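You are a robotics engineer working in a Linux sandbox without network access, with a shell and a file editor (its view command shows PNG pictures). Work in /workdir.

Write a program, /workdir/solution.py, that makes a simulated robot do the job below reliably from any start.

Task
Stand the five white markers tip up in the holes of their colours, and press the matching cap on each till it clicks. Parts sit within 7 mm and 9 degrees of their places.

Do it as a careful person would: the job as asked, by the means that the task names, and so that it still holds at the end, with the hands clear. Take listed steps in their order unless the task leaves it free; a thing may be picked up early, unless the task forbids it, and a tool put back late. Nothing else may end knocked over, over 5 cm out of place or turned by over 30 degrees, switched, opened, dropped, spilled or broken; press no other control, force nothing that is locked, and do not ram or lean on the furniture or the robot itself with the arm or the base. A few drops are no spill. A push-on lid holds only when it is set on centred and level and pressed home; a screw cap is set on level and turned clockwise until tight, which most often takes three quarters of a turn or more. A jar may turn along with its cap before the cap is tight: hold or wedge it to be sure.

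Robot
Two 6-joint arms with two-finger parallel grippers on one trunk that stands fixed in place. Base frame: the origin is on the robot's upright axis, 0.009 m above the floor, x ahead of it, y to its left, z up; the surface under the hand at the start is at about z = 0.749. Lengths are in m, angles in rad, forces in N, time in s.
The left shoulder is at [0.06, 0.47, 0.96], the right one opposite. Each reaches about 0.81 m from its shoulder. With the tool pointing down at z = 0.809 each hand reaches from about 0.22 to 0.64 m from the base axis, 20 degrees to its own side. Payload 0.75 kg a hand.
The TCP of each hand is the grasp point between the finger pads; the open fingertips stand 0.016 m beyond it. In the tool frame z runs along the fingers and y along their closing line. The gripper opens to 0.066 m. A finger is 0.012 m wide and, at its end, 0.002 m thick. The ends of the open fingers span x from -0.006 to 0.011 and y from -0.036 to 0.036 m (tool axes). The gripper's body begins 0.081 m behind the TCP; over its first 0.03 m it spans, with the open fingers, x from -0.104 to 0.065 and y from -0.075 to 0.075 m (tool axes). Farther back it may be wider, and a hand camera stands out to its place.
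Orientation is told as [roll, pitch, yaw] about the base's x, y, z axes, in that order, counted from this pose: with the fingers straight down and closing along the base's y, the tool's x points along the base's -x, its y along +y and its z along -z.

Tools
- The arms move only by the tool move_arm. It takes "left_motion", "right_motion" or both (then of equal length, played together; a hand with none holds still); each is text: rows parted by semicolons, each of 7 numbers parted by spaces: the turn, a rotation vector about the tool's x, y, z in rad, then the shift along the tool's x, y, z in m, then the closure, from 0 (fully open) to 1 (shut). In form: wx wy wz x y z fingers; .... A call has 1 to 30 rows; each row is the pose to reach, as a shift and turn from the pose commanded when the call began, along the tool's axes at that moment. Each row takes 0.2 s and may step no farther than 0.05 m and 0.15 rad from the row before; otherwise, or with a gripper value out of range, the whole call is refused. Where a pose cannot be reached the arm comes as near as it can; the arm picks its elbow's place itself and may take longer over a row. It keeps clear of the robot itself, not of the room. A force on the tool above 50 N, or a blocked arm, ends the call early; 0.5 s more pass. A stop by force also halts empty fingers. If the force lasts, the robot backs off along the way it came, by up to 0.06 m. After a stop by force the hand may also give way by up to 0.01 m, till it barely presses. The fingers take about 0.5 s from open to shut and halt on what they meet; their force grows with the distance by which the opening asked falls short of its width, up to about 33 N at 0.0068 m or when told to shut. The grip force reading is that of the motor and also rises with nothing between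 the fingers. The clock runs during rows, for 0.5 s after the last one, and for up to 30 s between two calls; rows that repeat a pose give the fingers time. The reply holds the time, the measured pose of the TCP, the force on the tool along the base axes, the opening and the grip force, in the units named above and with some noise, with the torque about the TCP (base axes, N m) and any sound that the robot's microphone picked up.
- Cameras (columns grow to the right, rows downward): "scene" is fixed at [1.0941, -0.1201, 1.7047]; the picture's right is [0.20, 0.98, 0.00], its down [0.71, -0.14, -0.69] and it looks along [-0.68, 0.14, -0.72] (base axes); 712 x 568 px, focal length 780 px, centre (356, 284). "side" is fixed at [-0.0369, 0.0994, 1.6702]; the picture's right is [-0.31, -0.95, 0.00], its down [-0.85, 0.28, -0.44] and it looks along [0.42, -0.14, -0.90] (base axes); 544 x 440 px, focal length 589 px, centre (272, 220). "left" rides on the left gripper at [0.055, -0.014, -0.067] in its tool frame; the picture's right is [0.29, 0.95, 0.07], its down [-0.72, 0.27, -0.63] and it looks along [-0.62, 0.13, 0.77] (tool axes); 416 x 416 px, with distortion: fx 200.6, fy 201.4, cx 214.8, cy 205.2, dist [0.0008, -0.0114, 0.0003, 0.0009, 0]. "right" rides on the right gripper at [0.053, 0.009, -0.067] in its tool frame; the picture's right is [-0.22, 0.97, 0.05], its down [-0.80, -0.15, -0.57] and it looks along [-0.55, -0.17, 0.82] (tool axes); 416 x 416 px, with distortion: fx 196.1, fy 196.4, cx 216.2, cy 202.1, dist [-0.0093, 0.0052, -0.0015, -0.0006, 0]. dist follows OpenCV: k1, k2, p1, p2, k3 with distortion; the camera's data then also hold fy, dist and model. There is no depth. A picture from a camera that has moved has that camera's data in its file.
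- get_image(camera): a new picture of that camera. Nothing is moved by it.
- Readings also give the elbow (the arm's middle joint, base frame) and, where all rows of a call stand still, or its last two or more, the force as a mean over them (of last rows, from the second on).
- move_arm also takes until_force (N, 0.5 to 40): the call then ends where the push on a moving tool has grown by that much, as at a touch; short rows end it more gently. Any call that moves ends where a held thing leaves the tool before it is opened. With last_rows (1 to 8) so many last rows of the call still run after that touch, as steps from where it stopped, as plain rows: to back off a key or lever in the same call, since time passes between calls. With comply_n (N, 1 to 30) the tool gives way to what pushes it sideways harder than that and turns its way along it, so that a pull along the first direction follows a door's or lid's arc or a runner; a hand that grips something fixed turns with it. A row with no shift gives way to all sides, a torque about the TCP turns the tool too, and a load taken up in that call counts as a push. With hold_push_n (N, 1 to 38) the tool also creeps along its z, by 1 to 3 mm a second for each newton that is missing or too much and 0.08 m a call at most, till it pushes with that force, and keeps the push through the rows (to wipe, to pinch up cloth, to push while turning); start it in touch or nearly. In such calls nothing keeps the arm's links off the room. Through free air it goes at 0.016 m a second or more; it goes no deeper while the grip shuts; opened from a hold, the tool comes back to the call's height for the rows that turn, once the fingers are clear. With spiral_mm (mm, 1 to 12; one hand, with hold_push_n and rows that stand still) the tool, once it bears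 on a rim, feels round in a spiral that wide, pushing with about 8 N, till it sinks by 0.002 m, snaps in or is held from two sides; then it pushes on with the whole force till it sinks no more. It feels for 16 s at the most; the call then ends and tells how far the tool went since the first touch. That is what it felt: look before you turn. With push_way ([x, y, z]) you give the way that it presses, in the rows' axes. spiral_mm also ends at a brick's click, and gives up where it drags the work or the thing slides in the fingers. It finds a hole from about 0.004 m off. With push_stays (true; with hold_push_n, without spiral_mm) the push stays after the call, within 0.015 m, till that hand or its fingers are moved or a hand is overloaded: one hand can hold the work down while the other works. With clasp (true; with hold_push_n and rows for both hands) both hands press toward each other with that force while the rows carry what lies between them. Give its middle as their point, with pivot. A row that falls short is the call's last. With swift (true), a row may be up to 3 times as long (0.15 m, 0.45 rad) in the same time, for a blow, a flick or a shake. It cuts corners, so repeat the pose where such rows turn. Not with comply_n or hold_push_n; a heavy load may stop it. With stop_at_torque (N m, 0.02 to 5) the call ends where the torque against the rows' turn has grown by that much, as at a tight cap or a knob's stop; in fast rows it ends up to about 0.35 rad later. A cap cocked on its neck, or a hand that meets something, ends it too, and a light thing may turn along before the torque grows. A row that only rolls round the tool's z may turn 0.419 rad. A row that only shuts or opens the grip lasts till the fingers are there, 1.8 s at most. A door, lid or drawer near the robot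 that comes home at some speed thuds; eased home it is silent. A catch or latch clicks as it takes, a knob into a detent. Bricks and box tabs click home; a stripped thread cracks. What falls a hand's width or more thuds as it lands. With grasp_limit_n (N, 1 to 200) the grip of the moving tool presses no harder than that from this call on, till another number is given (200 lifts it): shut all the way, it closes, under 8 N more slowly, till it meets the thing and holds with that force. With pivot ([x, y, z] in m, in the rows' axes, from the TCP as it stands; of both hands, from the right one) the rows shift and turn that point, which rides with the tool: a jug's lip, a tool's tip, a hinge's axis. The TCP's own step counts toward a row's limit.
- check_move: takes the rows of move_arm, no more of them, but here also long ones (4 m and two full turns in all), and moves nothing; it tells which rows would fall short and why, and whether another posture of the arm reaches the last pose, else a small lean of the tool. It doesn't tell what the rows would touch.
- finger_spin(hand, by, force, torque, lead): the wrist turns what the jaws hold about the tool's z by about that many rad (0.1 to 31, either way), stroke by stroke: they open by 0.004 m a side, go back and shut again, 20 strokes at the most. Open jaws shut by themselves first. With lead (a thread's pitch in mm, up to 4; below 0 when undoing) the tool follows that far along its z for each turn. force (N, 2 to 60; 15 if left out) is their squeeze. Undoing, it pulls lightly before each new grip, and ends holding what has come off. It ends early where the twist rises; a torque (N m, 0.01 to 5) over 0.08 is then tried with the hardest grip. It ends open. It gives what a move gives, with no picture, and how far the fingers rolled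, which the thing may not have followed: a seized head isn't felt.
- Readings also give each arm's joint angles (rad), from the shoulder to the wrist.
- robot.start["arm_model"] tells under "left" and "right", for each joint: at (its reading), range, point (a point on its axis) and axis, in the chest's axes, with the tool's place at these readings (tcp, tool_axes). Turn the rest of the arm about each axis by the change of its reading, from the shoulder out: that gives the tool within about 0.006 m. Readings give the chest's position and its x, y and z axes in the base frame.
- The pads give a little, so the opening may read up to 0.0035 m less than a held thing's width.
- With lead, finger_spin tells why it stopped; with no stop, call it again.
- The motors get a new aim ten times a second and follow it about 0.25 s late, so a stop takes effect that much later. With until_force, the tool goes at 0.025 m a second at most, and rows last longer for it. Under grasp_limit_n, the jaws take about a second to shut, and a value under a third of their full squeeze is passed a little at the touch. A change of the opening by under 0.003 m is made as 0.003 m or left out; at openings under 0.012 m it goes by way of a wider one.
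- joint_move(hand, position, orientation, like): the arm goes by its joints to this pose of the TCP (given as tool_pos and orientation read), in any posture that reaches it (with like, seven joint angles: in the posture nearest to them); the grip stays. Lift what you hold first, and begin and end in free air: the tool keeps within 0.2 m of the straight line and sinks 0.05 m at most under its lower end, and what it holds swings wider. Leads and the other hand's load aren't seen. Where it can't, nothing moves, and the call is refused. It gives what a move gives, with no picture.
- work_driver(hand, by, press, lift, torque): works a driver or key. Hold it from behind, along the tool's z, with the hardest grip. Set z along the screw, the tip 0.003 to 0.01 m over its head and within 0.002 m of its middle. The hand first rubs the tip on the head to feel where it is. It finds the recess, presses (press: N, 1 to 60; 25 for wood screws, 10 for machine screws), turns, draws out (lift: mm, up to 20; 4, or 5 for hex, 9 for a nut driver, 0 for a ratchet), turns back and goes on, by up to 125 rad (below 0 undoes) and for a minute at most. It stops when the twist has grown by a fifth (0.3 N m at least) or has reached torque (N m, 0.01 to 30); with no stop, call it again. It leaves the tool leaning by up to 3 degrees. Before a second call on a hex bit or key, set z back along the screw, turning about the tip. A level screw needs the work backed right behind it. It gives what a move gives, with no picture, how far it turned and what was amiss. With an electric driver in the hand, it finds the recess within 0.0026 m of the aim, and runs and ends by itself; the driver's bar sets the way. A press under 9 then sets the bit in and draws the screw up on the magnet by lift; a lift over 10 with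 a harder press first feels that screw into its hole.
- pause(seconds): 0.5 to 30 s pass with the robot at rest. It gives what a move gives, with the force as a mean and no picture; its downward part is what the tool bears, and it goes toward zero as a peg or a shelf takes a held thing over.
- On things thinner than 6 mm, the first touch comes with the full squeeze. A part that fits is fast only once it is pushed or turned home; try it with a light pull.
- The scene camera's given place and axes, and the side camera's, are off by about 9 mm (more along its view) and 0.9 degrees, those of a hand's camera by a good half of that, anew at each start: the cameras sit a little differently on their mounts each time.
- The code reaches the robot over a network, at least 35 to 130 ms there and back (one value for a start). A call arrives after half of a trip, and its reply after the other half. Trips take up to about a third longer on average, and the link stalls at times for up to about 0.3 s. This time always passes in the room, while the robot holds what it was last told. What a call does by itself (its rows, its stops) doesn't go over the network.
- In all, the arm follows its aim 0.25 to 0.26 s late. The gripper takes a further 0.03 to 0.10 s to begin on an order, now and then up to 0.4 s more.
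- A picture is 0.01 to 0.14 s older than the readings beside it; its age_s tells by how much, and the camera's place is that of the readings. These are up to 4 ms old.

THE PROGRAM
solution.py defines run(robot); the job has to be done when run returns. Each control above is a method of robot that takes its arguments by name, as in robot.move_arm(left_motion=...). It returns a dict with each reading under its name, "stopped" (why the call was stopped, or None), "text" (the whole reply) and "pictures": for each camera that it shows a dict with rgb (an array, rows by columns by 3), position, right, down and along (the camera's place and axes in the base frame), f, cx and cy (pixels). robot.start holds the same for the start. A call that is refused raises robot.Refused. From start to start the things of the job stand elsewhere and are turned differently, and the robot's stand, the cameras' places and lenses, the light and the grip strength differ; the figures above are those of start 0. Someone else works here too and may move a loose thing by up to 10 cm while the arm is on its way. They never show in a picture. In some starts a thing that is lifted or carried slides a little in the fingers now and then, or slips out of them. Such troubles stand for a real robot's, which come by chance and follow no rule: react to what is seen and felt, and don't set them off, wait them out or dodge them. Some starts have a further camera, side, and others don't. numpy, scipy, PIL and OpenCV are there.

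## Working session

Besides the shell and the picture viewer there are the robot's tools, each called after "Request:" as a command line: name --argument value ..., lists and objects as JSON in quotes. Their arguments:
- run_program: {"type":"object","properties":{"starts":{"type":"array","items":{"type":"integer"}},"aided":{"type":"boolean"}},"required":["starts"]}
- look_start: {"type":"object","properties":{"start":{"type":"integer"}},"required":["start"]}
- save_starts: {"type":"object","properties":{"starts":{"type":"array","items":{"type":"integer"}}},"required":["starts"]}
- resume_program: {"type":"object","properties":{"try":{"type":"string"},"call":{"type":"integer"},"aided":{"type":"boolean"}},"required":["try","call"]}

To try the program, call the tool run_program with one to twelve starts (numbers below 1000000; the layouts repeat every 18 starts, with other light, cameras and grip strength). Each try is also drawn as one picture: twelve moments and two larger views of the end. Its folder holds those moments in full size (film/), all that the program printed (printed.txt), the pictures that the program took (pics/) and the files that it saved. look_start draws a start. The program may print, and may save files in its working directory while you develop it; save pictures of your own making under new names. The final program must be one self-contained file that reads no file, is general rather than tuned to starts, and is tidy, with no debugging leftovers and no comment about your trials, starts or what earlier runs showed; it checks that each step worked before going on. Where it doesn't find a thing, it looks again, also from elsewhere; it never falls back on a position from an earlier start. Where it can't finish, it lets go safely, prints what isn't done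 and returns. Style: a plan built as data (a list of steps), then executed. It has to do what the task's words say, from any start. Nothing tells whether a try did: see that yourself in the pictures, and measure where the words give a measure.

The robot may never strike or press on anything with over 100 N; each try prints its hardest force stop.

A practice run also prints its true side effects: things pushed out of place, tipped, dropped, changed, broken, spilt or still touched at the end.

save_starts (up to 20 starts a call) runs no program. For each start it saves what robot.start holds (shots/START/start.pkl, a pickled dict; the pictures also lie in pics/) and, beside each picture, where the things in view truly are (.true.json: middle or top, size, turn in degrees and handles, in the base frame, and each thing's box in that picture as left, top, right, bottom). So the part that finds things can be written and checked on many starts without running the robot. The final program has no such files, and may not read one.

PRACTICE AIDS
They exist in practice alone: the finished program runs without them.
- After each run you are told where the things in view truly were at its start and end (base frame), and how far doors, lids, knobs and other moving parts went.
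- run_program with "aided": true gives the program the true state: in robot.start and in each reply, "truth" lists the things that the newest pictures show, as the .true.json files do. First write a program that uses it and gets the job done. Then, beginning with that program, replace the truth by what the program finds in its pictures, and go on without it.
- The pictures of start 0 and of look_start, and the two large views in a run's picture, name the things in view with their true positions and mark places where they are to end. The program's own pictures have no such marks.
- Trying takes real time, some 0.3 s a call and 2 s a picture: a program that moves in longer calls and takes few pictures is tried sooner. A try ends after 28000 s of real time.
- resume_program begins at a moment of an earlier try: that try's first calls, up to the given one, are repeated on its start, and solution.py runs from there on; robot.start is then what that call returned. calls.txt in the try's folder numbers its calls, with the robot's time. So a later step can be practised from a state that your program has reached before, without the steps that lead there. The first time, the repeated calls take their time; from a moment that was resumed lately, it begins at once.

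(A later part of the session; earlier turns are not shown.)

```bash
cd /workdir && cat src/c_vision.py src/d_find.py src/e_arm.py
```

```text
# ---------------------------------------------------------------- pictures

EDGE_INSET = 0.3
EDGE_NOISE = 1.0
MAP_CELL = 0.0015
MAP_GRID = np.stack(np.meshgrid(np.arange(0.12, 0.80, MAP_CELL), np.arange(-0.7, 0.7, MAP_CELL),
                                indexing='ij'), -1)

Blob = namedtuple('Blob', 'centre area axis')
Edges = namedtuple('Edges', 'points slopes misses solid match')


def given_pose(data):
    return frame(Rotation.from_matrix(np.c_[data['right'], data['down'], data['along']]).as_matrix(), data['position'])


class Picture:
    """A white-balanced picture with its lens and the best known pose of its camera."""

    def __init__(self, camera, data, table, whites):
        self.camera = camera
        self.lens = np.array([[data['f'], 0, data['cx'] - 0.5],
                              [0, data.get('fy', data['f']), data['cy'] - 0.5], [0, 0, 1]])
        self.distortion = np.array(data.get('dist', np.zeros(5)), float)
        self.pose = given_pose(data)
        self.joints = self.opening = None
        self.inset = EDGE_INSET
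        self.size = np.array(data['rgb'].shape[1::-1])
        self.hidden = np.zeros(data['rgb'].shape[:2], np.uint8)
        rgb = cv2.GaussianBlur(data['rgb'].astype(np.float32), (0, 0), 0.6)
        if len(whites) < 12:
            whites.append(self.table_colour(rgb, table))
        self.rgb = rgb / np.median(whites, 0)
        hue, saturation, value = cv2.split(cv2.cvtColor(self.rgb, cv2.COLOR_RGB2HSV))
        hue = (hue + 40) % 360 - 40
        self.pale = ((saturation < 0.2) & (value > 0.5)).astype(np.uint8)
        self.labels = np.zeros(hue.shape, np.uint8)
        for label, paint in enumerate(PAINTS.values(), 1):
            vivid = saturation * np.minimum(value / 0.3, 1) > paint.least_saturation
            self.labels[vivid & (hue >= paint.lowest_hue) & (hue < paint.highest_hue)] = label

    def table_colour(self, rgb, table):
        grid = MAP_GRID[100:270:6, 130:-130:6].reshape(-1, 2)
        pixels = self.project(np.c_[grid, np.full(len(grid), table)])
        inside = self.contains(pixels)
        colours = sample(rgb, pixels[inside]) if inside.sum() > 50 else rgb[::4, ::4].reshape(-1, 3)
        brightness = colours.min(1)
        return np.median(colours[brightness >= 0.75 * np.percentile(brightness, 90)], 0) + 1e-3

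    @property
    def eye(self):
        return self.pose[:3, 3]

    def project(self, points):
        local = (points - self.eye) @ self.pose[:3, :3]
        depth = np.maximum(local[..., 2], 1e-3)
        x, y = local[..., 0] / depth, local[..., 1] / depth
        r = np.minimum(x * x + y * y, 3.5)
        k1, k2, p1, p2, k3 = self.distortion
        gain = 1 + r * (k1 + r * (k2 + r * k3)) + 2 * np.clip(p1 * y + p2 * x, -0.01, 0.01)
        return np.stack([x * gain + p2 * r, y * gain + p1 * r], -1) * np.diag(self.lens)[:2] + self.lens[:2, 2]

    def contains(self, pixels, border=2):
        return ((pixels >= border) & (pixels < self.size - 1 - border)).all(-1)

    def shows(self, pixels):
        return self.contains(pixels) & (sample(self.hidden, pixels) == 0)

    def from_above(self, image, height):
        """An image of this camera, redrawn as a map of the level plane at that height."""
        return sample(image, self.project(np.dstack([MAP_GRID, np.full(MAP_GRID.shape[:2], height)])))

    def blobs(self, height, least_width=0.0):
        """The patches of each colour, as they would lie on the level plane at that height."""
        labels = self.from_above(self.labels, height)
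        kernel = np.ones((2 * int(least_width / MAP_CELL / 2) + 1,) * 2, np.uint8)
        found = {colour: [] for colour in COLOURS}
        for label, colour in enumerate(COLOURS, 1):
            mask = cv2.morphologyEx((labels == label).astype(np.uint8), cv2.MORPH_OPEN, kernel)
            for contour in cv2.findContours(mask, cv2.RETR_EXTERNAL, cv2.CHAIN_APPROX_SIMPLE)[0]:
                m = cv2.moments(cv2.convexHull(contour))
                area = m['m00'] * MAP_CELL ** 2
                if 60e-6 < area < 2000e-6:
                    centre = MAP_GRID[0, 0] + MAP_CELL * np.array([m['m01'], m['m10']]) / m['m00']
                    axis = np.arctan2(2 * m['mu11'], m['mu02'] - m['mu20']) / 2
                    found[colour].append(Blob(np.r_[centre, height], area, rot(axis * Z) @ X))
        return found

    def outline(self, points, patch):
        """Points along the border that a convex patch shows, with their outward normals."""
        pixels = self.project(points)
        if not self.contains(pixels).any() or abs(pixels).max() > 1500:
            return None
        first = cv2.convexHull(pixels.astype(np.float32), returnPoints=False)[:, 0]
        second = np.roll(first, -1)
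        outward = (pixels[first] + pixels[second]) / 2 - pixels.mean(0)
        rims = points.reshape(-1, RIM, 3)
        for (index, neighbour), end in zip(((0, 1), (len(rims) - 1, -2)), patch.ends):
            centre = rims[index].mean(0)
            inward = rims[neighbour].mean(0) - centre
            if end == 'free' or inward @ (centre - self.eye) < 0:
                continue
            keep = (first // RIM != index) | (second // RIM != index)
            first, second, outward = first[keep], second[keep], outward[keep]
            if end == 'flush':
                facing = (unit(rims[index] - centre) * unit(self.eye - rims[index])).sum(1)
                near = np.flatnonzero(facing > 0.45)
                arc = rims[index][near]
                first, second = np.r_[first, index * RIM + near], np.r_[second, index * RIM + (near + 1) % RIM]
                outward = np.r_[outward, self.project(arc) - self.project(arc + 0.05 * inward)]
        sides = pixels[second] - pixels[first]
        reached = np.cumsum(norm(sides))
        if len(sides) < 2 or reached[-1] < 5:
            return None
        normals = unit(sides[:, ::-1] * (1, -1))
        normals *= np.sign((normals * outward).sum(1, keepdims=True)) * (-1 if patch.hollow else 1)
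        stations = np.arange(1, reached[-1], 2.0)
        side = np.searchsorted(reached, stations)
        back = ((reached[side] - stations) / norm(sides)[side])[:, None]
        return points[first[side]] * back + points[second[side]] * (1 - back), normals[side]

    def colour_edges(self, pixels, normals, colour, reach):
        """How far along each normal that colour ends, and whether it does within reach."""
        track = tracks(pixels, normals, reach)
        tint = np.cos(np.radians(PAINTS[colour].hue - np.array([0, 120, 240]))) * 2 / 3
        own = sample(self.labels, track) == COLOURS.index(colour) + 1
        return steepest_fall(sample(self.rgb, track) @ tint, own, ~own & self.shows(track))

    def slopes(self, points, normals):
        """Pixels that the points move along their normals for each metre along x, y and z."""
        moved = self.project(points[:, None] + 1e-5 * np.eye(3)) - self.project(points)[:, None]
        return (moved * normals[:, None]).sum(-1) / 1e-5

    def edges(self, patches, pose, scale, reach):
        """Compare the outline of a thing at that pose with the picture. None if it is out of view."""
        rows, hits, shown, total = [], 0, 0, 0
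        for patch, colour in patches:
            border = self.outline(carry(pose, patch.points * scale), patch)
            if border is None:
                continue
            points, normals = border
            pixels = self.project(points)
            offsets, found = self.colour_edges(pixels, normals, colour, reach)
            is_solid = np.full(len(points), bool(patch.ends))
            misses = -offsets - self.inset * is_solid
            visible = self.shows(pixels) & self.shows(pixels + 2.5 * normals)
            rows.append(np.c_[points, self.slopes(points, normals), misses, is_solid][found & visible])
            hits += (found & visible & (abs(misses) < 1.2)).sum()
            shown, total = shown + visible.sum(), total + len(points)
        if shown < max(8, 0.15 * total):
            return None
        rows = np.vstack(rows)
        return Edges(rows[:, :3], rows[:, 3:6], rows[:, 6], rows[:, 7], hits / shown)


def sample(image, pixels):
    where = np.clip(pixels, -9, 9999).astype(np.float32).reshape(len(pixels), -1, 2)
    mode = cv2.INTER_NEAREST if image.dtype == np.uint8 else cv2.INTER_LINEAR
    return cv2.remap(image, where, None, mode).reshape(pixels.shape[:-1] + image.shape[2:])


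def tracks(pixels, normals, reach):
    """Search lines across an outline, in steps of half a pixel."""
    return pixels[:, None] + np.arange(-reach - 2.5, reach + 2.6, 0.5)[:, None] * normals[:, None]


def steepest_fall(values, inside, outside):
    """Where on each search line the values fall from an inside to an outside stretch."""
    fall = values[:, :-2] - values[:, 2:]
    core = fall[:, 4:-4]
    offsets = (np.arange(core.shape[1]) - core.shape[1] // 2) / 2
    peaks = (inside[:, :-10] | inside[:, 2:-8]) & outside[:, 10:] & (core >= fall[:, 3:-5]) & (core >= fall[:, 5:-3])
    strength = np.where(peaks, core, 0) / (1 + (offsets / offsets[-1]) ** 2)
    best = strength.argmax(1)
    around = np.take_along_axis(fall, best[:, None] + np.arange(9), 1)
    weights = np.maximum(around - 0.3 * around[:, 4:5], 0)
    return offsets[best] + weights @ np.linspace(-2, 2, 9) / (weights.sum(1) + 1e-9), strength.max(1) > 0.015


def twist_slopes(points, slopes):
    return np.c_[np.cross(points, slopes), slopes]


def robust_weights(misses, reach):
    return 1 / np.sqrt(1 + (misses / (0.25 * reach)) ** 2) / EDGE_NOISE


def fit_pose(patches, pose, scale, pictures, pivot, spread, reaches=(6, 4, 2, 2)):
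    """Fit a thing's outline to pictures. It may move about the pivot frame by about `spread`."""
    twist, local = np.zeros(6), inverse(pivot) @ pose
    prior = 1 / np.r_[spread, np.full(len(pictures), 0.25)] ** 2
    for reach in reaches:
        normal, gradient = np.diag(prior), np.r_[twist, np.zeros(len(pictures))] * prior
        for picture, own_inset in zip(pictures, np.eye(len(pictures))):
            edges = picture.edges(patches, pose, scale, reach)
            if edges is not None:
                slopes = twist_slopes(carry(inverse(pivot), edges.points) - twist[3:], edges.slopes @ pivot[:3, :3])
                weights = robust_weights(edges.misses, reach)
                rows = np.c_[slopes, np.outer(edges.solid, own_inset)] * weights[:, None]
                normal += rows.T @ rows
                gradient += rows.T @ (edges.misses * weights)
        twist -= np.linalg.solve(normal, gradient)[:6]
        pose = pivot @ from_twist(twist) @ local
    return pose


def match(patches, pose, scale, picture):
    """The share of a thing's outline that the picture confirms; None if it is out of view."""
    edges = picture.edges(patches, pose, scale, 2)
    return None if edges is None else edges.match
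# ---------------------------------------------------------------- finding things

Sighting = namedtuple('Sighting', 'thing pose quality picture pixels')
ON_TABLE = np.array([0.02, 0.02, 0.3, 0.01, 0.01, 0.001])
UPRIGHT = np.array([0.001, 0.001, 0.1, 0.01, 0.01, 0.0002])
NEAR_TABLE = np.array([0.08, 0.08, 0.3, 0.03, 0.03, 0.02])


def lying_pose(middle, axis, length):
    axes = rot(heading(axis) * Z) @ rot(np.pi / 2 * Y)
    return frame(axes, middle - axes[:, 2] * length / 2)


def sighting(thing, pose, scale, picture):
    quality = match(thing.patches, pose, scale, picture) or 0
    return Sighting(thing, pose, quality, picture, picture.project(carry(pose, thing.landmarks * scale)))


def barrel_is_white(pose, scale, picture):
    along = np.linspace(0.028, 0.072, 12)[:, None] * Z
    pixels = picture.project(carry(pose, np.vstack([along + side * Y for side in (-0.004, 0, 0.004)]) * scale))
    pixels = pixels[picture.shows(pixels)]
    return len(pixels) > 0 and np.percentile(sample(picture.rgb, pixels).min(1), 60) > 0.45


def guesses(part, blobs, scale):
    """Poses in which a lying part would give some of these blobs."""
    length = LENGTH[part.kind] * scale
    if part.kind == 'cap':
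        return [lying_pose(blob.centre, blob.axis, length) for blob in blobs if blob.area > 200e-6]
    apart = (BAND_MIDDLE - BUTT_MIDDLE) * scale
    share = (length / 2 - BUTT_MIDDLE * scale) / apart
    return [lying_pose(butt.centre + share * (band.centre - butt.centre), band.centre - butt.centre, length)
            for butt, band in itertools.permutations(blobs, 2)
            if 0.75 < norm(band.centre - butt.centre) / apart < 1.3]


def sight_parts(parts, picture, table, scale, spread):
    blobs = picture.blobs(table + HALF_WIDTH, least_width=0.004)
    sightings = []
    for part in parts:
        for pose in guesses(part, blobs[part.colour], scale):
            pivot = frame(at=carry(pose, part.landmarks).mean(0))
            seen = sighting(part, fit_pose(part.patches, pose, scale, [picture], pivot, spread), scale, picture)
            if seen.quality > 0.6 and (part.kind == 'cap' or barrel_is_white(seen.pose, scale, picture)):
                sightings.append(seen)
    return sightings


def sight_stand(picture, table, scale, spread):
    """Look for five rings of different colours, evenly spaced in a row."""
    rings = [(colour, blob.centre) for colour, blobs in picture.blobs(table + STAND_SIZE[2] * scale).items()
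             for blob in blobs if blob.area > 300e-6]
    sightings = []
    for (_, a), (_, b) in itertools.combinations(rings, 2):
        if not 0.75 < norm(b - a) / (4 * HOLE_PITCH) < 1.3:
            continue
        order = tuple(colour for place in np.linspace(a, b, 5) for colour, at in rings if norm(at - place) < 0.008)
        if sorted(order) == sorted(COLOURS):
            stand, pose = Stand(order), frame(rot(heading(b - a) * Z), (a + b) / 2)
            pose = fit_pose(stand.patches, pose, scale, [picture], pose, spread)
            sightings.append(sighting(stand, pose, scale, picture))
    return [seen for seen in sightings if seen.quality > 0.5]


def most_agreed(sightings):
    """The sighting that most others of the same thing bear out."""
    marks = np.array([carry(seen.pose, seen.thing.landmarks) for seen in sightings])
    nearness = np.exp(-(norm(marks[:, None] - marks).max(-1) / 0.05) ** 2)
    return sightings[np.argmax(nearness @ [seen.quality - 0.45 for seen in sightings])]


def landmark_misses(seen, pose, scale):
    """How far a thing's landmarks, at this pose, are from where a sighting had them."""
    points = carry(pose, seen.thing.landmarks * scale)
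    misses = (seen.picture.project(points) - seen.pixels).ravel()
    points, normals = points.repeat(2, 0), np.tile(np.eye(2), (len(points), 1))
    return Edges(points, seen.picture.slopes(points, normals), misses, 0 * misses, seen.quality)
# ---------------------------------------------------------------- the arms

TOOL_DOWN = np.diag([-1.0, 1.0, -1.0])
UPPER_ARM, FOREARM, HAND = np.array([0.06, 0, 0.3]), 0.3, 0.1995
LOWEST = np.array([-2.5, -1.5, 0.66, -2.9, 0.33, -2.93])
HIGHEST = np.array([2.5, 1.15, 2.9, 2.9, 2.08, 2.93])
FRICTION = np.array([0.0016, 0.0125, 0.0055, 0.002, 0.003, 0.002])
SAG = np.array([0, 0.031, 0.024, 0.13, 0.06, 0])
COMPLIANCE = np.array([0.004, 0.004, 0.0035, 0.010, 0.0045, 0.03])
LINK_WEIGHTS = np.array([0.7, 0.8, 0.3])
WIDEST = 0.066
BRISK, STEADY, GENTLE, CREEPING = 0.03, 0.012, 0.006, 0.003


class Arm:
    """One arm. `joints` are as read, `aim` as commanded; `errors` lead from read to true poses.

    The errors are a twist of the arm's foot, an offset for each joint and a twist of the hand.
    The wrist always bends the same way, so no path between two postures meets its singularity.
    """

    spread = np.array([0.02] * 3 + [0.012] * 3 + [0.02, 0.02, 0.02, 0.06, 0.05, 0.05] + [0.006] * 3 + [0.0015] * 3)

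    def __init__(self, robot, side):
        mirror = 1 if side == 'right' else -1
        self.robot, self.side = robot, side
        self.shoulder = np.array([0.06, -0.47 * mirror, 0.96])
        self.rest = self.nominal_joints(frame(TOOL_DOWN, self.shoulder + (0.27, 0, 0.06)))
        self.errors = np.zeros(18)
        self.read(robot.start)
        self.opening = self.width
        self.way = np.zeros(6, int)
        self.leads = np.outer([0, 1, -1], FRICTION)
        self.aim = self.joints - self.sag(self.joints)
        self.mount = inverse(self.chain(self.joints)[0]) @ given_pose(robot.start['pictures'][side])
        self.camera_in_tool = self.mount
        self.load = self.hold = self.grasp = None

    def read(self, reply):
        axes = Rotation.from_euler('xyz', reply[f'{self.side}_orientation']).as_matrix() @ TOOL_DOWN
        self.joints = self.nominal_joints(frame(axes, reply[f'{self.side}_tool_pos']))
        self.width = reply[f'{self.side}_gripper_width']
        self.force = np.array(reply[f'{self.side}_contact_force'])

    def chain(self, joints):
        """The tool's nominal pose, with a point on each joint's axis and the axes."""
        turned = [np.eye(3)]
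        for angle, axis in zip(joints - (0, 0, np.pi / 2, 0, 0, 0), (Z, Y, Y, X, Y, X)):
            turned.append(turned[-1] @ rot(angle * axis))
        elbow = self.shoulder + turned[2] @ UPPER_ARM
        wrist = elbow + turned[3][:, 0] * FOREARM
        tool = frame(turned[6][:, ::-1] * (-1, 1, 1), wrist + turned[6][:, 0] * HAND)
        axes = [link[:, column] for link, column in zip(turned[1:], (2, 1, 1, 0, 1, 0))]
        return tool, np.array([self.shoulder, self.shoulder, elbow, wrist, wrist, wrist]), np.array(axes)

    def nominal_joints(self, tool):
        wrist = tool[:3, 3] - tool[:3, 2] * HAND - self.shoulder
        out, span, upper = norm(wrist[:2]), norm(wrist), norm(UPPER_ARM)
        rise = np.arctan2(wrist[2], out) + np.arccos(min((upper**2 + span**2 - FOREARM**2) / (2 * upper * span), 1))
        lean = np.arctan2(UPPER_ARM[2], UPPER_ARM[0]) - rise
        pitch = np.arctan2(upper * np.sin(rise) - wrist[2], out - upper * np.cos(rise))
        m = (rot(heading(wrist) * Z) @ rot(pitch * Y)).T @ (tool[:3, 2::-1] * (1, 1, -1))
        return np.array([heading(wrist), lean, pitch - lean + np.pi / 2, np.arctan2(m[1, 0], -m[2, 0]),
                         np.arccos(np.clip(m[0, 0], -1, 1)), np.arctan2(m[0, 1], m[0, 2])])

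    def foot(self, errors):
        return frame(at=self.shoulder) @ from_twist(errors[:6]) @ frame(at=-self.shoulder)

    def tool_at(self, joints, errors=None):
        errors = self.errors if errors is None else errors
        return self.foot(errors) @ self.chain(joints + errors[6:12])[0] @ from_twist(errors[12:])

    def camera(self, joints, errors):
        return self.tool_at(joints, errors) @ self.camera_in_tool

    @property
    def tool(self):
        return self.tool_at(self.joints)

    def joints_for(self, tool):
        """The readings at which the fingers truly have this pose."""
        nominal = inverse(self.foot(self.errors)) @ tool @ inverse(from_twist(self.errors[12:]))
        return self.nominal_joints(nominal) - self.errors[6:12]

    @staticmethod
    def room(joints):
        """How far the joints are from the ends of their useful ranges."""
        return np.min([joints - LOWEST, HIGHEST - joints])

    def sag(self, joints):
        tool, points, axes = self.chain(joints)
        masses = np.array([points[2], points[3], tool[:3, 3]])
        levers = (np.cross(masses - points[:, None], -Z) * axes[:, None]).sum(-1)
        levers[3:, 0] = 0
        return SAG * (levers @ LINK_WEIGHTS)

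    def give(self, joints, force):
        """How far beyond these joints to aim for the tool to push with this force."""
        tool, points, axes = self.chain(joints)
        return COMPLIANCE * (np.cross(axes, tool[:3, 3] - points) @ force)

    def play(self, aims, **options):
        """Send joint aims as rows, which count from the pose that was last commanded."""
        origin = inverse(self.chain(self.aim)[0])
        rows = [(*to_twist(origin @ self.chain(aim)[0]), np.clip(1 - self.opening / WIDEST, 0, 1)) for aim in aims]
        options[f'{self.side}_motion'] = '; '.join(' '.join(f'{value:.5f}' for value in row) for row in rows)
        reply = self.robot.move_arm(**options)
        self.read(reply)
        self.aim = self.joints - self.sag(self.joints) if reply['stopped'] else aims[-1]
        if reply['stopped']:
            raise StepFailed(f'the {self.side} arm was stopped: {reply["stopped"]}')
        return reply

    def move(self, postures, pace):
        """Go through the postures, aiming beyond each by what weight and friction will take back."""
        aims = [self.aim]
        for last, posture in zip([self.joints, *postures], postures):
            moving = abs(posture - last) > 0.001 / len(postures)
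            self.way[moving] = np.sign(posture - last)[moving]
            aims.append(posture - self.sag(posture) + self.leads[self.way, range(6)])
        aims = self.paced(aims, pace)
        for first in range(0, len(aims), 20):
            self.play(aims[first:first + 20])

    def learn(self):
        """After a move in free air, note by how much each joint's aim had to lead it."""
        usual = self.way * FRICTION
        lead = usual + np.clip(self.aim - self.joints + self.sag(self.joints) - usual, -0.014, 0.014)
        self.leads[self.way, range(6)] += 0.6 * (lead - self.leads[self.way, range(6)])
        return lead

    def swing(self, postures):
        self.move(postures, BRISK)
        self.aim = self.joints - self.sag(self.joints) + self.learn()

    def paced(self, aims, pace):
        """Aims along the same path, the tool going no more than `pace` metres from one to the next."""
        fine = np.vstack([np.linspace(a, b, int(abs(b - a).max() / 0.1) + 2) for a, b in zip(aims, aims[1:])])
        tools = [self.chain(aim)[0] for aim in fine]
        twists = np.array([to_twist(inverse(a) @ b) for a, b in zip(tools, tools[1:])])
        gone = np.r_[0, np.cumsum(np.maximum(norm(twists[:, :3]) / 4.5, norm(twists[:, 3:])) + 1e-9)]
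        stations = np.linspace(0, gone[-1], int(gone[-1] / pace) + 2)[1:]
        return np.array([np.interp(stations, gone, column) for column in fine.T]).T

    def glide(self, tool, pace=GENTLE):
        """Go toward a pose in a straight line. The arm is soft, so it stops short at what it meets."""
        start = self.tool
        twist = to_twist(inverse(start) @ tool)
        shares = np.linspace(0, 1, int(norm(twist[3:]) / 0.02) + 2)[1:]
        postures = [self.joints_for(start @ from_twist(twist * share)) for share in shares]
        if self.room(postures[-1]) < -0.07 or abs(np.diff([self.joints, *postures], axis=0)).max() > 1:
            raise StepFailed(f"a pose is out of the {self.side} arm's reach")
        self.move(postures, pace)

    def settle(self, tool, tolerance):
        """Glide to a pose in free air, and correct until the readings agree with it."""
        for _ in range(6):
            self.glide(tool)
            self.learn()
            if norm(self.tool[:3, 3] - tool[:3, 3]) < tolerance:
                break

    def set_fingers(self, opening):
        self.opening = opening
        self.play([self.aim] * 2)
```

```bash
cd /workdir && cat src/f_hand.py src/g_world.py src/h_plan.py
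```

```text
# ---------------------------------------------------------------- the shape of a hand

FINGER_OUTLINE = np.array([[-15.2, 3.5, -20], [-2.35, 0, 16], [7.25, 0, 16], [7.25, 2.3, 16], [14.6, 17.9, -20]]) / 1000
FINGER_EDGES = ((0, 1, 14), (1, 2, 6), (3, 4, 14))

Piece = namedtuple('Piece', 'corners planes')


def piece(*boxes):
    """The convex hull of boxes, each given as ranges of x, y and z in millimetres."""
    corners = np.unique([corner for box in boxes for corner in itertools.product(*box)], axis=0) / 1000
    return Piece(corners, np.unique(ConvexHull(corners).equations.round(6), axis=0))


FINGER = piece(((-2.4, 7.3), (0, 2.3), (16,)), ((-15.2, 14.6), (0, 18), (-20,)), ((-24, 21), (0, 40), (-75,)))
HAND_BODY = (
    piece(((-42, 42), (-78, 78), (-118, -73))),
    piece(((35, 77), (-30, 30), (-104, -57))),
    piece(((-110, -30), (-28, 28), (-148, -79))),
    piece(((-40, 40), (-40, 40), (-225, -110))),
)


def on_finger(points, side, opening):
    return (points + opening / 2 * Y) * (1, side, 1)


def seen_from(picture, pose):
    view = copy.copy(picture)
    view.pose = pose
    return view


def mask_fingers(picture, camera_in_tool):
    """Mark the pixels of a hand's picture that its own fingers cover."""
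    view = seen_from(picture, camera_in_tool)
    roots = FINGER_OUTLINE[[0, 4]] + 1.2 * (FINGER_OUTLINE[[0, 4]] - FINGER_OUTLINE[[1, 3]])
    mask = np.zeros_like(picture.hidden)
    for side in (-1, 1):
        pixels = view.project(on_finger(np.vstack([FINGER_OUTLINE, roots]), side, picture.opening))
        cv2.fillConvexPoly(mask, cv2.convexHull(pixels.round().astype(np.int32)), 1)
    picture.hidden = cv2.dilate(mask, np.ones((5, 5), np.uint8))


def locate_fingers(arm, pictures):
    """The camera's pose between the fingertips, which are all that stays dark in every picture."""
    brightness = np.percentile([picture.rgb.mean(2) for picture in pictures], 85, axis=0).astype(np.float32)
    twist, prior = np.zeros(6), 1 / np.array([0.005] * 3 + [0.005] * 3) ** 2
    for reach in (30, 24, 16, 12, 8, 5, 3, 2, 2):
        view, rows = seen_from(pictures[0], arm.mount @ from_twist(twist)), []
        for side, (first, second, count) in itertools.product((-1, 1), FINGER_EDGES):
            corners = on_finger(FINGER_OUTLINE, side, view.opening)
            points = np.linspace(corners[first], corners[second], count + 2)[1:-1]
            pixels = view.project(points)
            normal = unit((pixels[-1] - pixels[0])[::-1] * (1, -1))
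            normals = np.outer(np.sign((pixels - view.project(corners).mean(0)) @ normal), normal)
            values = sample(brightness, tracks(pixels, normals, reach))
            offsets, found = steepest_fall(-values, values < 0.35, values > 0.5)
            slopes = twist_slopes(carry(inverse(view.pose), points), view.slopes(points, normals) @ view.pose[:3, :3])
            rows.append(np.c_[slopes, offsets][found])
        rows = np.vstack(rows)
        weighted = rows * 2 * robust_weights(rows[:, 6:], reach)
        normal = weighted[:, :6].T @ weighted
        twist -= np.linalg.solve(normal[:, :6] + np.diag(prior), normal[:, 6] + twist * prior)
    if (abs(rows[:, 6]) < 1).sum() < 30:
        raise StepFailed(f'the {arm.side} fingertips were not found')
    return arm.mount @ from_twist(twist)
# ---------------------------------------------------------------- what is known of the workplace

USUAL_TABLE = 0.757


class FixedCamera:
    spread = np.array([0.014] * 3 + [0.012] * 3)
    joints = None

    def __init__(self, data):
        self.mount, self.errors = given_pose(data), np.zeros(6)

    def camera(self, _, errors):
        return self.mount @ from_twist(errors)


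class World:
    def __init__(self, robot):
        self.robot = robot
        self.arms = [Arm(robot, side) for side in ('left', 'right')]
        self.cameras = {arm.side: arm for arm in self.arms}
        self.fixed = [name for name in robot.start['pictures'] if name not in self.cameras]
        self.cameras.update({name: FixedCamera(robot.start['pictures'][name]) for name in self.fixed})
        self.whites = {name: [] for name in self.cameras}
        self.insets = dict.fromkeys(self.cameras, EDGE_INSET)
        self.table, self.scale = USUAL_TABLE, 1.0
        self.stand, self.bare, self.calibrated, self.paints = None, None, False, {}
        self.markers = {colour: Part('marker', colour) for colour in COLOURS}
        self.caps = {colour: Part('cap', colour) for colour in COLOURS}
        self.parts = [*self.markers.values(), *self.caps.values()]

    def hole(self, colour):
        return carry(self.stand.pose, self.stand.holes[colour] * self.scale)

    def look(self, name):
        data = self.robot.get_image(camera=name)['pictures'][name]
        picture, camera = Picture(name, data, self.table, self.whites[name]), self.cameras[name]
        if camera in self.arms:
            picture.joints = camera.joints = camera.nominal_joints(picture.pose @ inverse(camera.mount))
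            picture.opening = camera.width
            mask_fingers(picture, camera.camera_in_tool)
        return self.correct(picture)

    def overview(self):
        return [self.look(name) for name in self.fixed]

    def correct(self, picture):
        camera = self.cameras[picture.camera]
        picture.pose, picture.inset = camera.camera(picture.joints, camera.errors), self.insets[picture.camera]
        return picture

    def calibrate(self, pictures):
        """Find stand and markers, and the errors of arms and cameras that make all pictures agree."""
        found = [seen for picture in pictures for seen in sight_stand(picture, self.table, self.scale, NEAR_TABLE)]
        if not found:
            raise StepFailed('the stand was not found')
        self.stand = most_agreed(found).thing
        found = [seen._replace(thing=self.stand) for seen in found if seen.thing.order == self.stand.order]
        for picture in pictures:
            found += sight_parts(self.markers.values(), picture, self.table, self.scale, NEAR_TABLE)
        best = {(seen.picture, seen.thing): seen for seen in sorted(found, key=lambda seen: seen.quality)}
        things = list(dict.fromkeys(seen.thing for seen in found))
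        for thing in things:
            pose = most_agreed([seen for seen in best.values() if seen.thing is thing]).pose
            thing.pose, thing.state = self.resting(thing, pose), 'lying'
        for reach in (400, 200, 100, 50, 25, 12, 6, 6):
            self.adjust(pictures, things, reach,
                        {key: landmark_misses(seen, seen.thing.pose, self.scale) for key, seen in best.items()})
        for reach in (5, 3, 2, 2, 2):
            edges = {(picture, thing): picture.edges(thing.patches, thing.pose, self.scale, reach)
                     for picture in pictures for thing in things}
            self.adjust(pictures, things, reach, {key: value for key, value in edges.items() if value})
        self.calibrated = True

    def resting(self, thing, pose):
        """The nearest pose in which a thing rests flat on the table."""
        if thing is self.stand:
            axes, height = rot(heading(pose[:3, 0]) * Z), STAND_SIZE[2]
        else:
            axes, height = lying_pose(Z, pose[:3, 2], 0)[:3, :3], HALF_WIDTH
        return frame(axes, (*pose[:2, 3], self.table + height * self.scale))

    def adjust(self, pictures, things, reach, observed):
        """One least-squares step for table, scale, each camera's errors and inset, and the things."""
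        sizes = [2] + [len(camera.spread) + 1 for camera in self.cameras.values()] + [3] * len(things)
        ends = np.cumsum(sizes)
        block = dict(zip([*self.cameras, *things], map(slice, ends, ends[1:])))
        values, spread = np.zeros(ends[-1]), np.ones(ends[-1])
        values[:2], spread[:2] = (self.table - USUAL_TABLE, self.scale - 1), (0.01, 0.025)
        for name, camera in self.cameras.items():
            values[block[name]] = *camera.errors, self.insets[name] - EDGE_INSET
            spread[block[name]] = *camera.spread, 0.3
        normal, gradient = np.diag(1 / spread**2), values / spread**2
        motions = {picture: camera_motions(self.cameras[picture.camera], picture.joints) for picture in pictures}
        for (picture, thing), edges in observed.items():
            levers = edges.points - (*thing.pose[:2, 3], self.table)
            rows = np.zeros((len(levers), ends[-1]))
            rows[:, :2] = np.c_[edges.slopes[:, 2], (edges.slopes * levers).sum(1)]
            rows[:, block[thing]] = twist_slopes(levers, edges.slopes)[:, 2:5]
            rows[:, block[picture.camera]] = np.c_[-twist_slopes(edges.points, edges.slopes) @ motions[picture].T,
                                                   -edges.solid]
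            weights = robust_weights(edges.misses, reach) ** 2
            normal += rows.T * weights @ rows
            gradient += rows.T * weights @ edges.misses
        step = -np.linalg.solve(normal, gradient)
        self.table, self.scale = self.table + step[0], self.scale + step[1]
        for name, camera in self.cameras.items():
            camera.errors = camera.errors + step[block[name]][:-1]
            self.insets[name] += step[block[name]][-1]
        for thing in things:
            turn, x, y = step[block[thing]]
            thing.pose = self.resting(thing, frame(rot(turn * Z) @ thing.pose[:3, :3], thing.pose[:3, 3] + (x, y, 0)))
        for picture in pictures:
            self.correct(picture)


def camera_motions(camera, joints):
    """The twist, in the base frame, that a unit of each error gives to the camera."""
    back = inverse(camera.camera(joints, camera.errors))
    moved = np.array([camera.camera(joints, camera.errors + nudge) @ back for nudge in 1e-6 * np.eye(len(camera.errors))])
    return moved[:, (2, 0, 1, 0, 1, 2), (1, 2, 0, 3, 3, 3)] / 1e-6
# ---------------------------------------------------------------- room to move

PLATFORM = np.array([-0.5, -0.7, 0]), np.array([0.17, 0.7, 0.84])
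VIEW_RAY = unit(np.array([-0.33, 0, 0.95]))
STAND_TOP = np.array([(x, y, 0) for x in np.linspace(-0.5, 0.5, 27) for y in np.linspace(-0.5, 0.5, 7)])


def spine(world, part, pose):
    """Balls (x, y, z, radius) that fill a part."""
    length = LENGTH[part.kind] * world.scale
    centres = carry(pose, np.outer(np.linspace(0.005, length - 0.005, int(length / 0.01) + 1), Z))
    return np.c_[centres, np.full(len(centres), 0.008)]


def obstacles(world, without=(), standing=None):
    """Balls that cover the stand, the lying parts and the markers of the `standing` colours."""
    if world.stand is None or world.stand.pose is None:
        return np.array([[0.45, 0, world.table, 0]])
    balls = [np.c_[carry(world.stand.pose, STAND_TOP * STAND_SIZE * world.scale), np.zeros(len(STAND_TOP))]]
    balls += [spine(world, part, part.pose) for part in world.parts if part.state == 'lying' and part not in without]
    heights = np.linspace(0.01, 0.09, 9)
    for colour, marker in world.markers.items():
        if marker not in without and (marker.state == 'placed' or colour in (standing or ())):
            balls.append(np.c_[world.hole(colour) + np.outer(heights, Z), 0.008 + 0.04 * heights])
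    return np.vstack(balls)


def gap(shape, centres, radii):
    return ((centres @ shape.planes[:, :3].T + shape.planes[:, 3]).max(1) - radii).min()


def clearance(world, arm, joints, balls, opening):
    """The least distance from fingers, hand and forearm to the balls, and from the hand to the furniture."""
    tool = arm.tool_at(joints)
    centres, radii = carry(inverse(tool), balls[:, :3]), balls[:, 3]
    beside = np.c_[centres[:, 0], abs(centres[:, 1]) - opening / 2, centres[:, 2]]
    corners = carry(tool, np.vstack([shape.corners for shape in HAND_BODY]))
    elbow, wrist = arm.chain(joints)[1][2:4]
    return min(gap(FINGER, beside, radii),
               min(gap(shape, centres, radii) for shape in HAND_BODY) - 0.003,
               (distance_to_segment(balls[:, :3], elbow, wrist) - radii).min() - 0.05,
               corners[:, 2].min() - world.table,
               distance_to_box(corners, *PLATFORM).min())


def headroom(world, arm, joints, balls):
    """The clearance of a travelling arm, whose fingertips and load have to keep off the table too."""
    tool = arm.tool_at(joints)
    own = np.array([[*tool[:3, 3], 0.02]])
    if arm.load:
        own = np.vstack([own, spine(world, arm.load, tool @ arm.grasp)])
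    return min(clearance(world, arm, joints, balls, arm.width),
               (own[:, 2] - own[:, 3]).min() - world.table - 0.015,
               (norm(own[:, None, :3] - balls[:, :3]) - own[:, 3:] - balls[:, 3]).min())


def travel(world, arm, goal):
    """Swing to a posture, raising shoulder and elbow on the way as far as it takes to stay clear."""
    balls, shares = obstacles(world), np.linspace(0, 1, 31)
    straight = np.linspace(arm.joints, goal, len(shares))
    at_ends = [headroom(world, arm, joints, balls) - 0.003 for joints in (arm.joints, goal)]
    wanted = min(0.02 if world.calibrated else 0.07, *at_ends)
    best, best_room = None, 0.002
    for height, elbow, steepness in [(0, 0, 1), *itertools.product((0.1, 0.2, 0.35, 0.5, 0.7), (0, 0.7, -0.5), (3, 12))]:
        hump = np.minimum(1, steepness * np.minimum(shares, 1 - shares))
        path = straight + np.outer(hump * height, (0, -1, elbow, 0, 0, 0))
        if min(arm.room(joints) for joints in path) < min(0, arm.room(path[0]), arm.room(goal)) - 1e-6:
            continue
        room = min(headroom(world, arm, joints, balls) for joints in (*path[1:-1], *(path[1:] + path[:-1]) / 2))
        if room > best_room or room >= wanted:
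            best, best_room = path, room
        if room >= wanted:
            break
    if best is None:
        raise StepFailed(f'no free way for the {arm.side} arm')
    arm.swing(best[1:])


def park(world, arm):
    if abs(arm.joints - arm.rest).max() > 0.1:
        travel(world, arm, arm.rest)


def make_way_for(world, arm):
    for other in world.arms:
        if other is not arm:
            park(world, other)


def hand_axes(yaw, tilt, roll):
    """A hand pointing down with its camera side toward `yaw`, the fingers tilted toward that side."""
    return rot(yaw * Z) @ rot((np.pi + roll) * X) @ rot(tilt * Y)


def viewpoints(world, arm, target, distance, tilts):
    """Postures in which the hand camera looks at the target."""
    balls, postures = obstacles(world), []
    for yaw, tilt, roll in itertools.product(np.radians(range(0, 360, 30)), tilts, (0, -0.35, 0.35)):
        axes = hand_axes(yaw, tilt, roll)
        joints = arm.joints_for(frame(axes, target - axes @ (VIEW_RAY * distance + arm.mount[:3, 3])))
        if arm.room(joints) > 0 and headroom(world, arm, joints, balls) > (0.025 if world.calibrated else 0.07):
            postures.append(joints)
    return postures


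def most_telling(arm, postures, visited):
    """The posture whose picture would add most to what the visited ones tell of the arm's errors."""
    def information(joints):
        motions = camera_motions(arm, joints) * arm.spread[:, None]
        at_tool = motions[:, 3:] + np.cross(motions[:, :3], arm.tool_at(joints)[:3, 3])
        rows = np.c_[motions[:, :3] / 0.005, at_tool / 0.001]
        return rows @ rows.T

    known = sum(map(information, visited), np.eye(len(arm.spread)))
    return max(postures, key=lambda joints: np.linalg.slogdet(known + information(joints))[1]
               - 0.15 * abs(joints - arm.joints).max())
```

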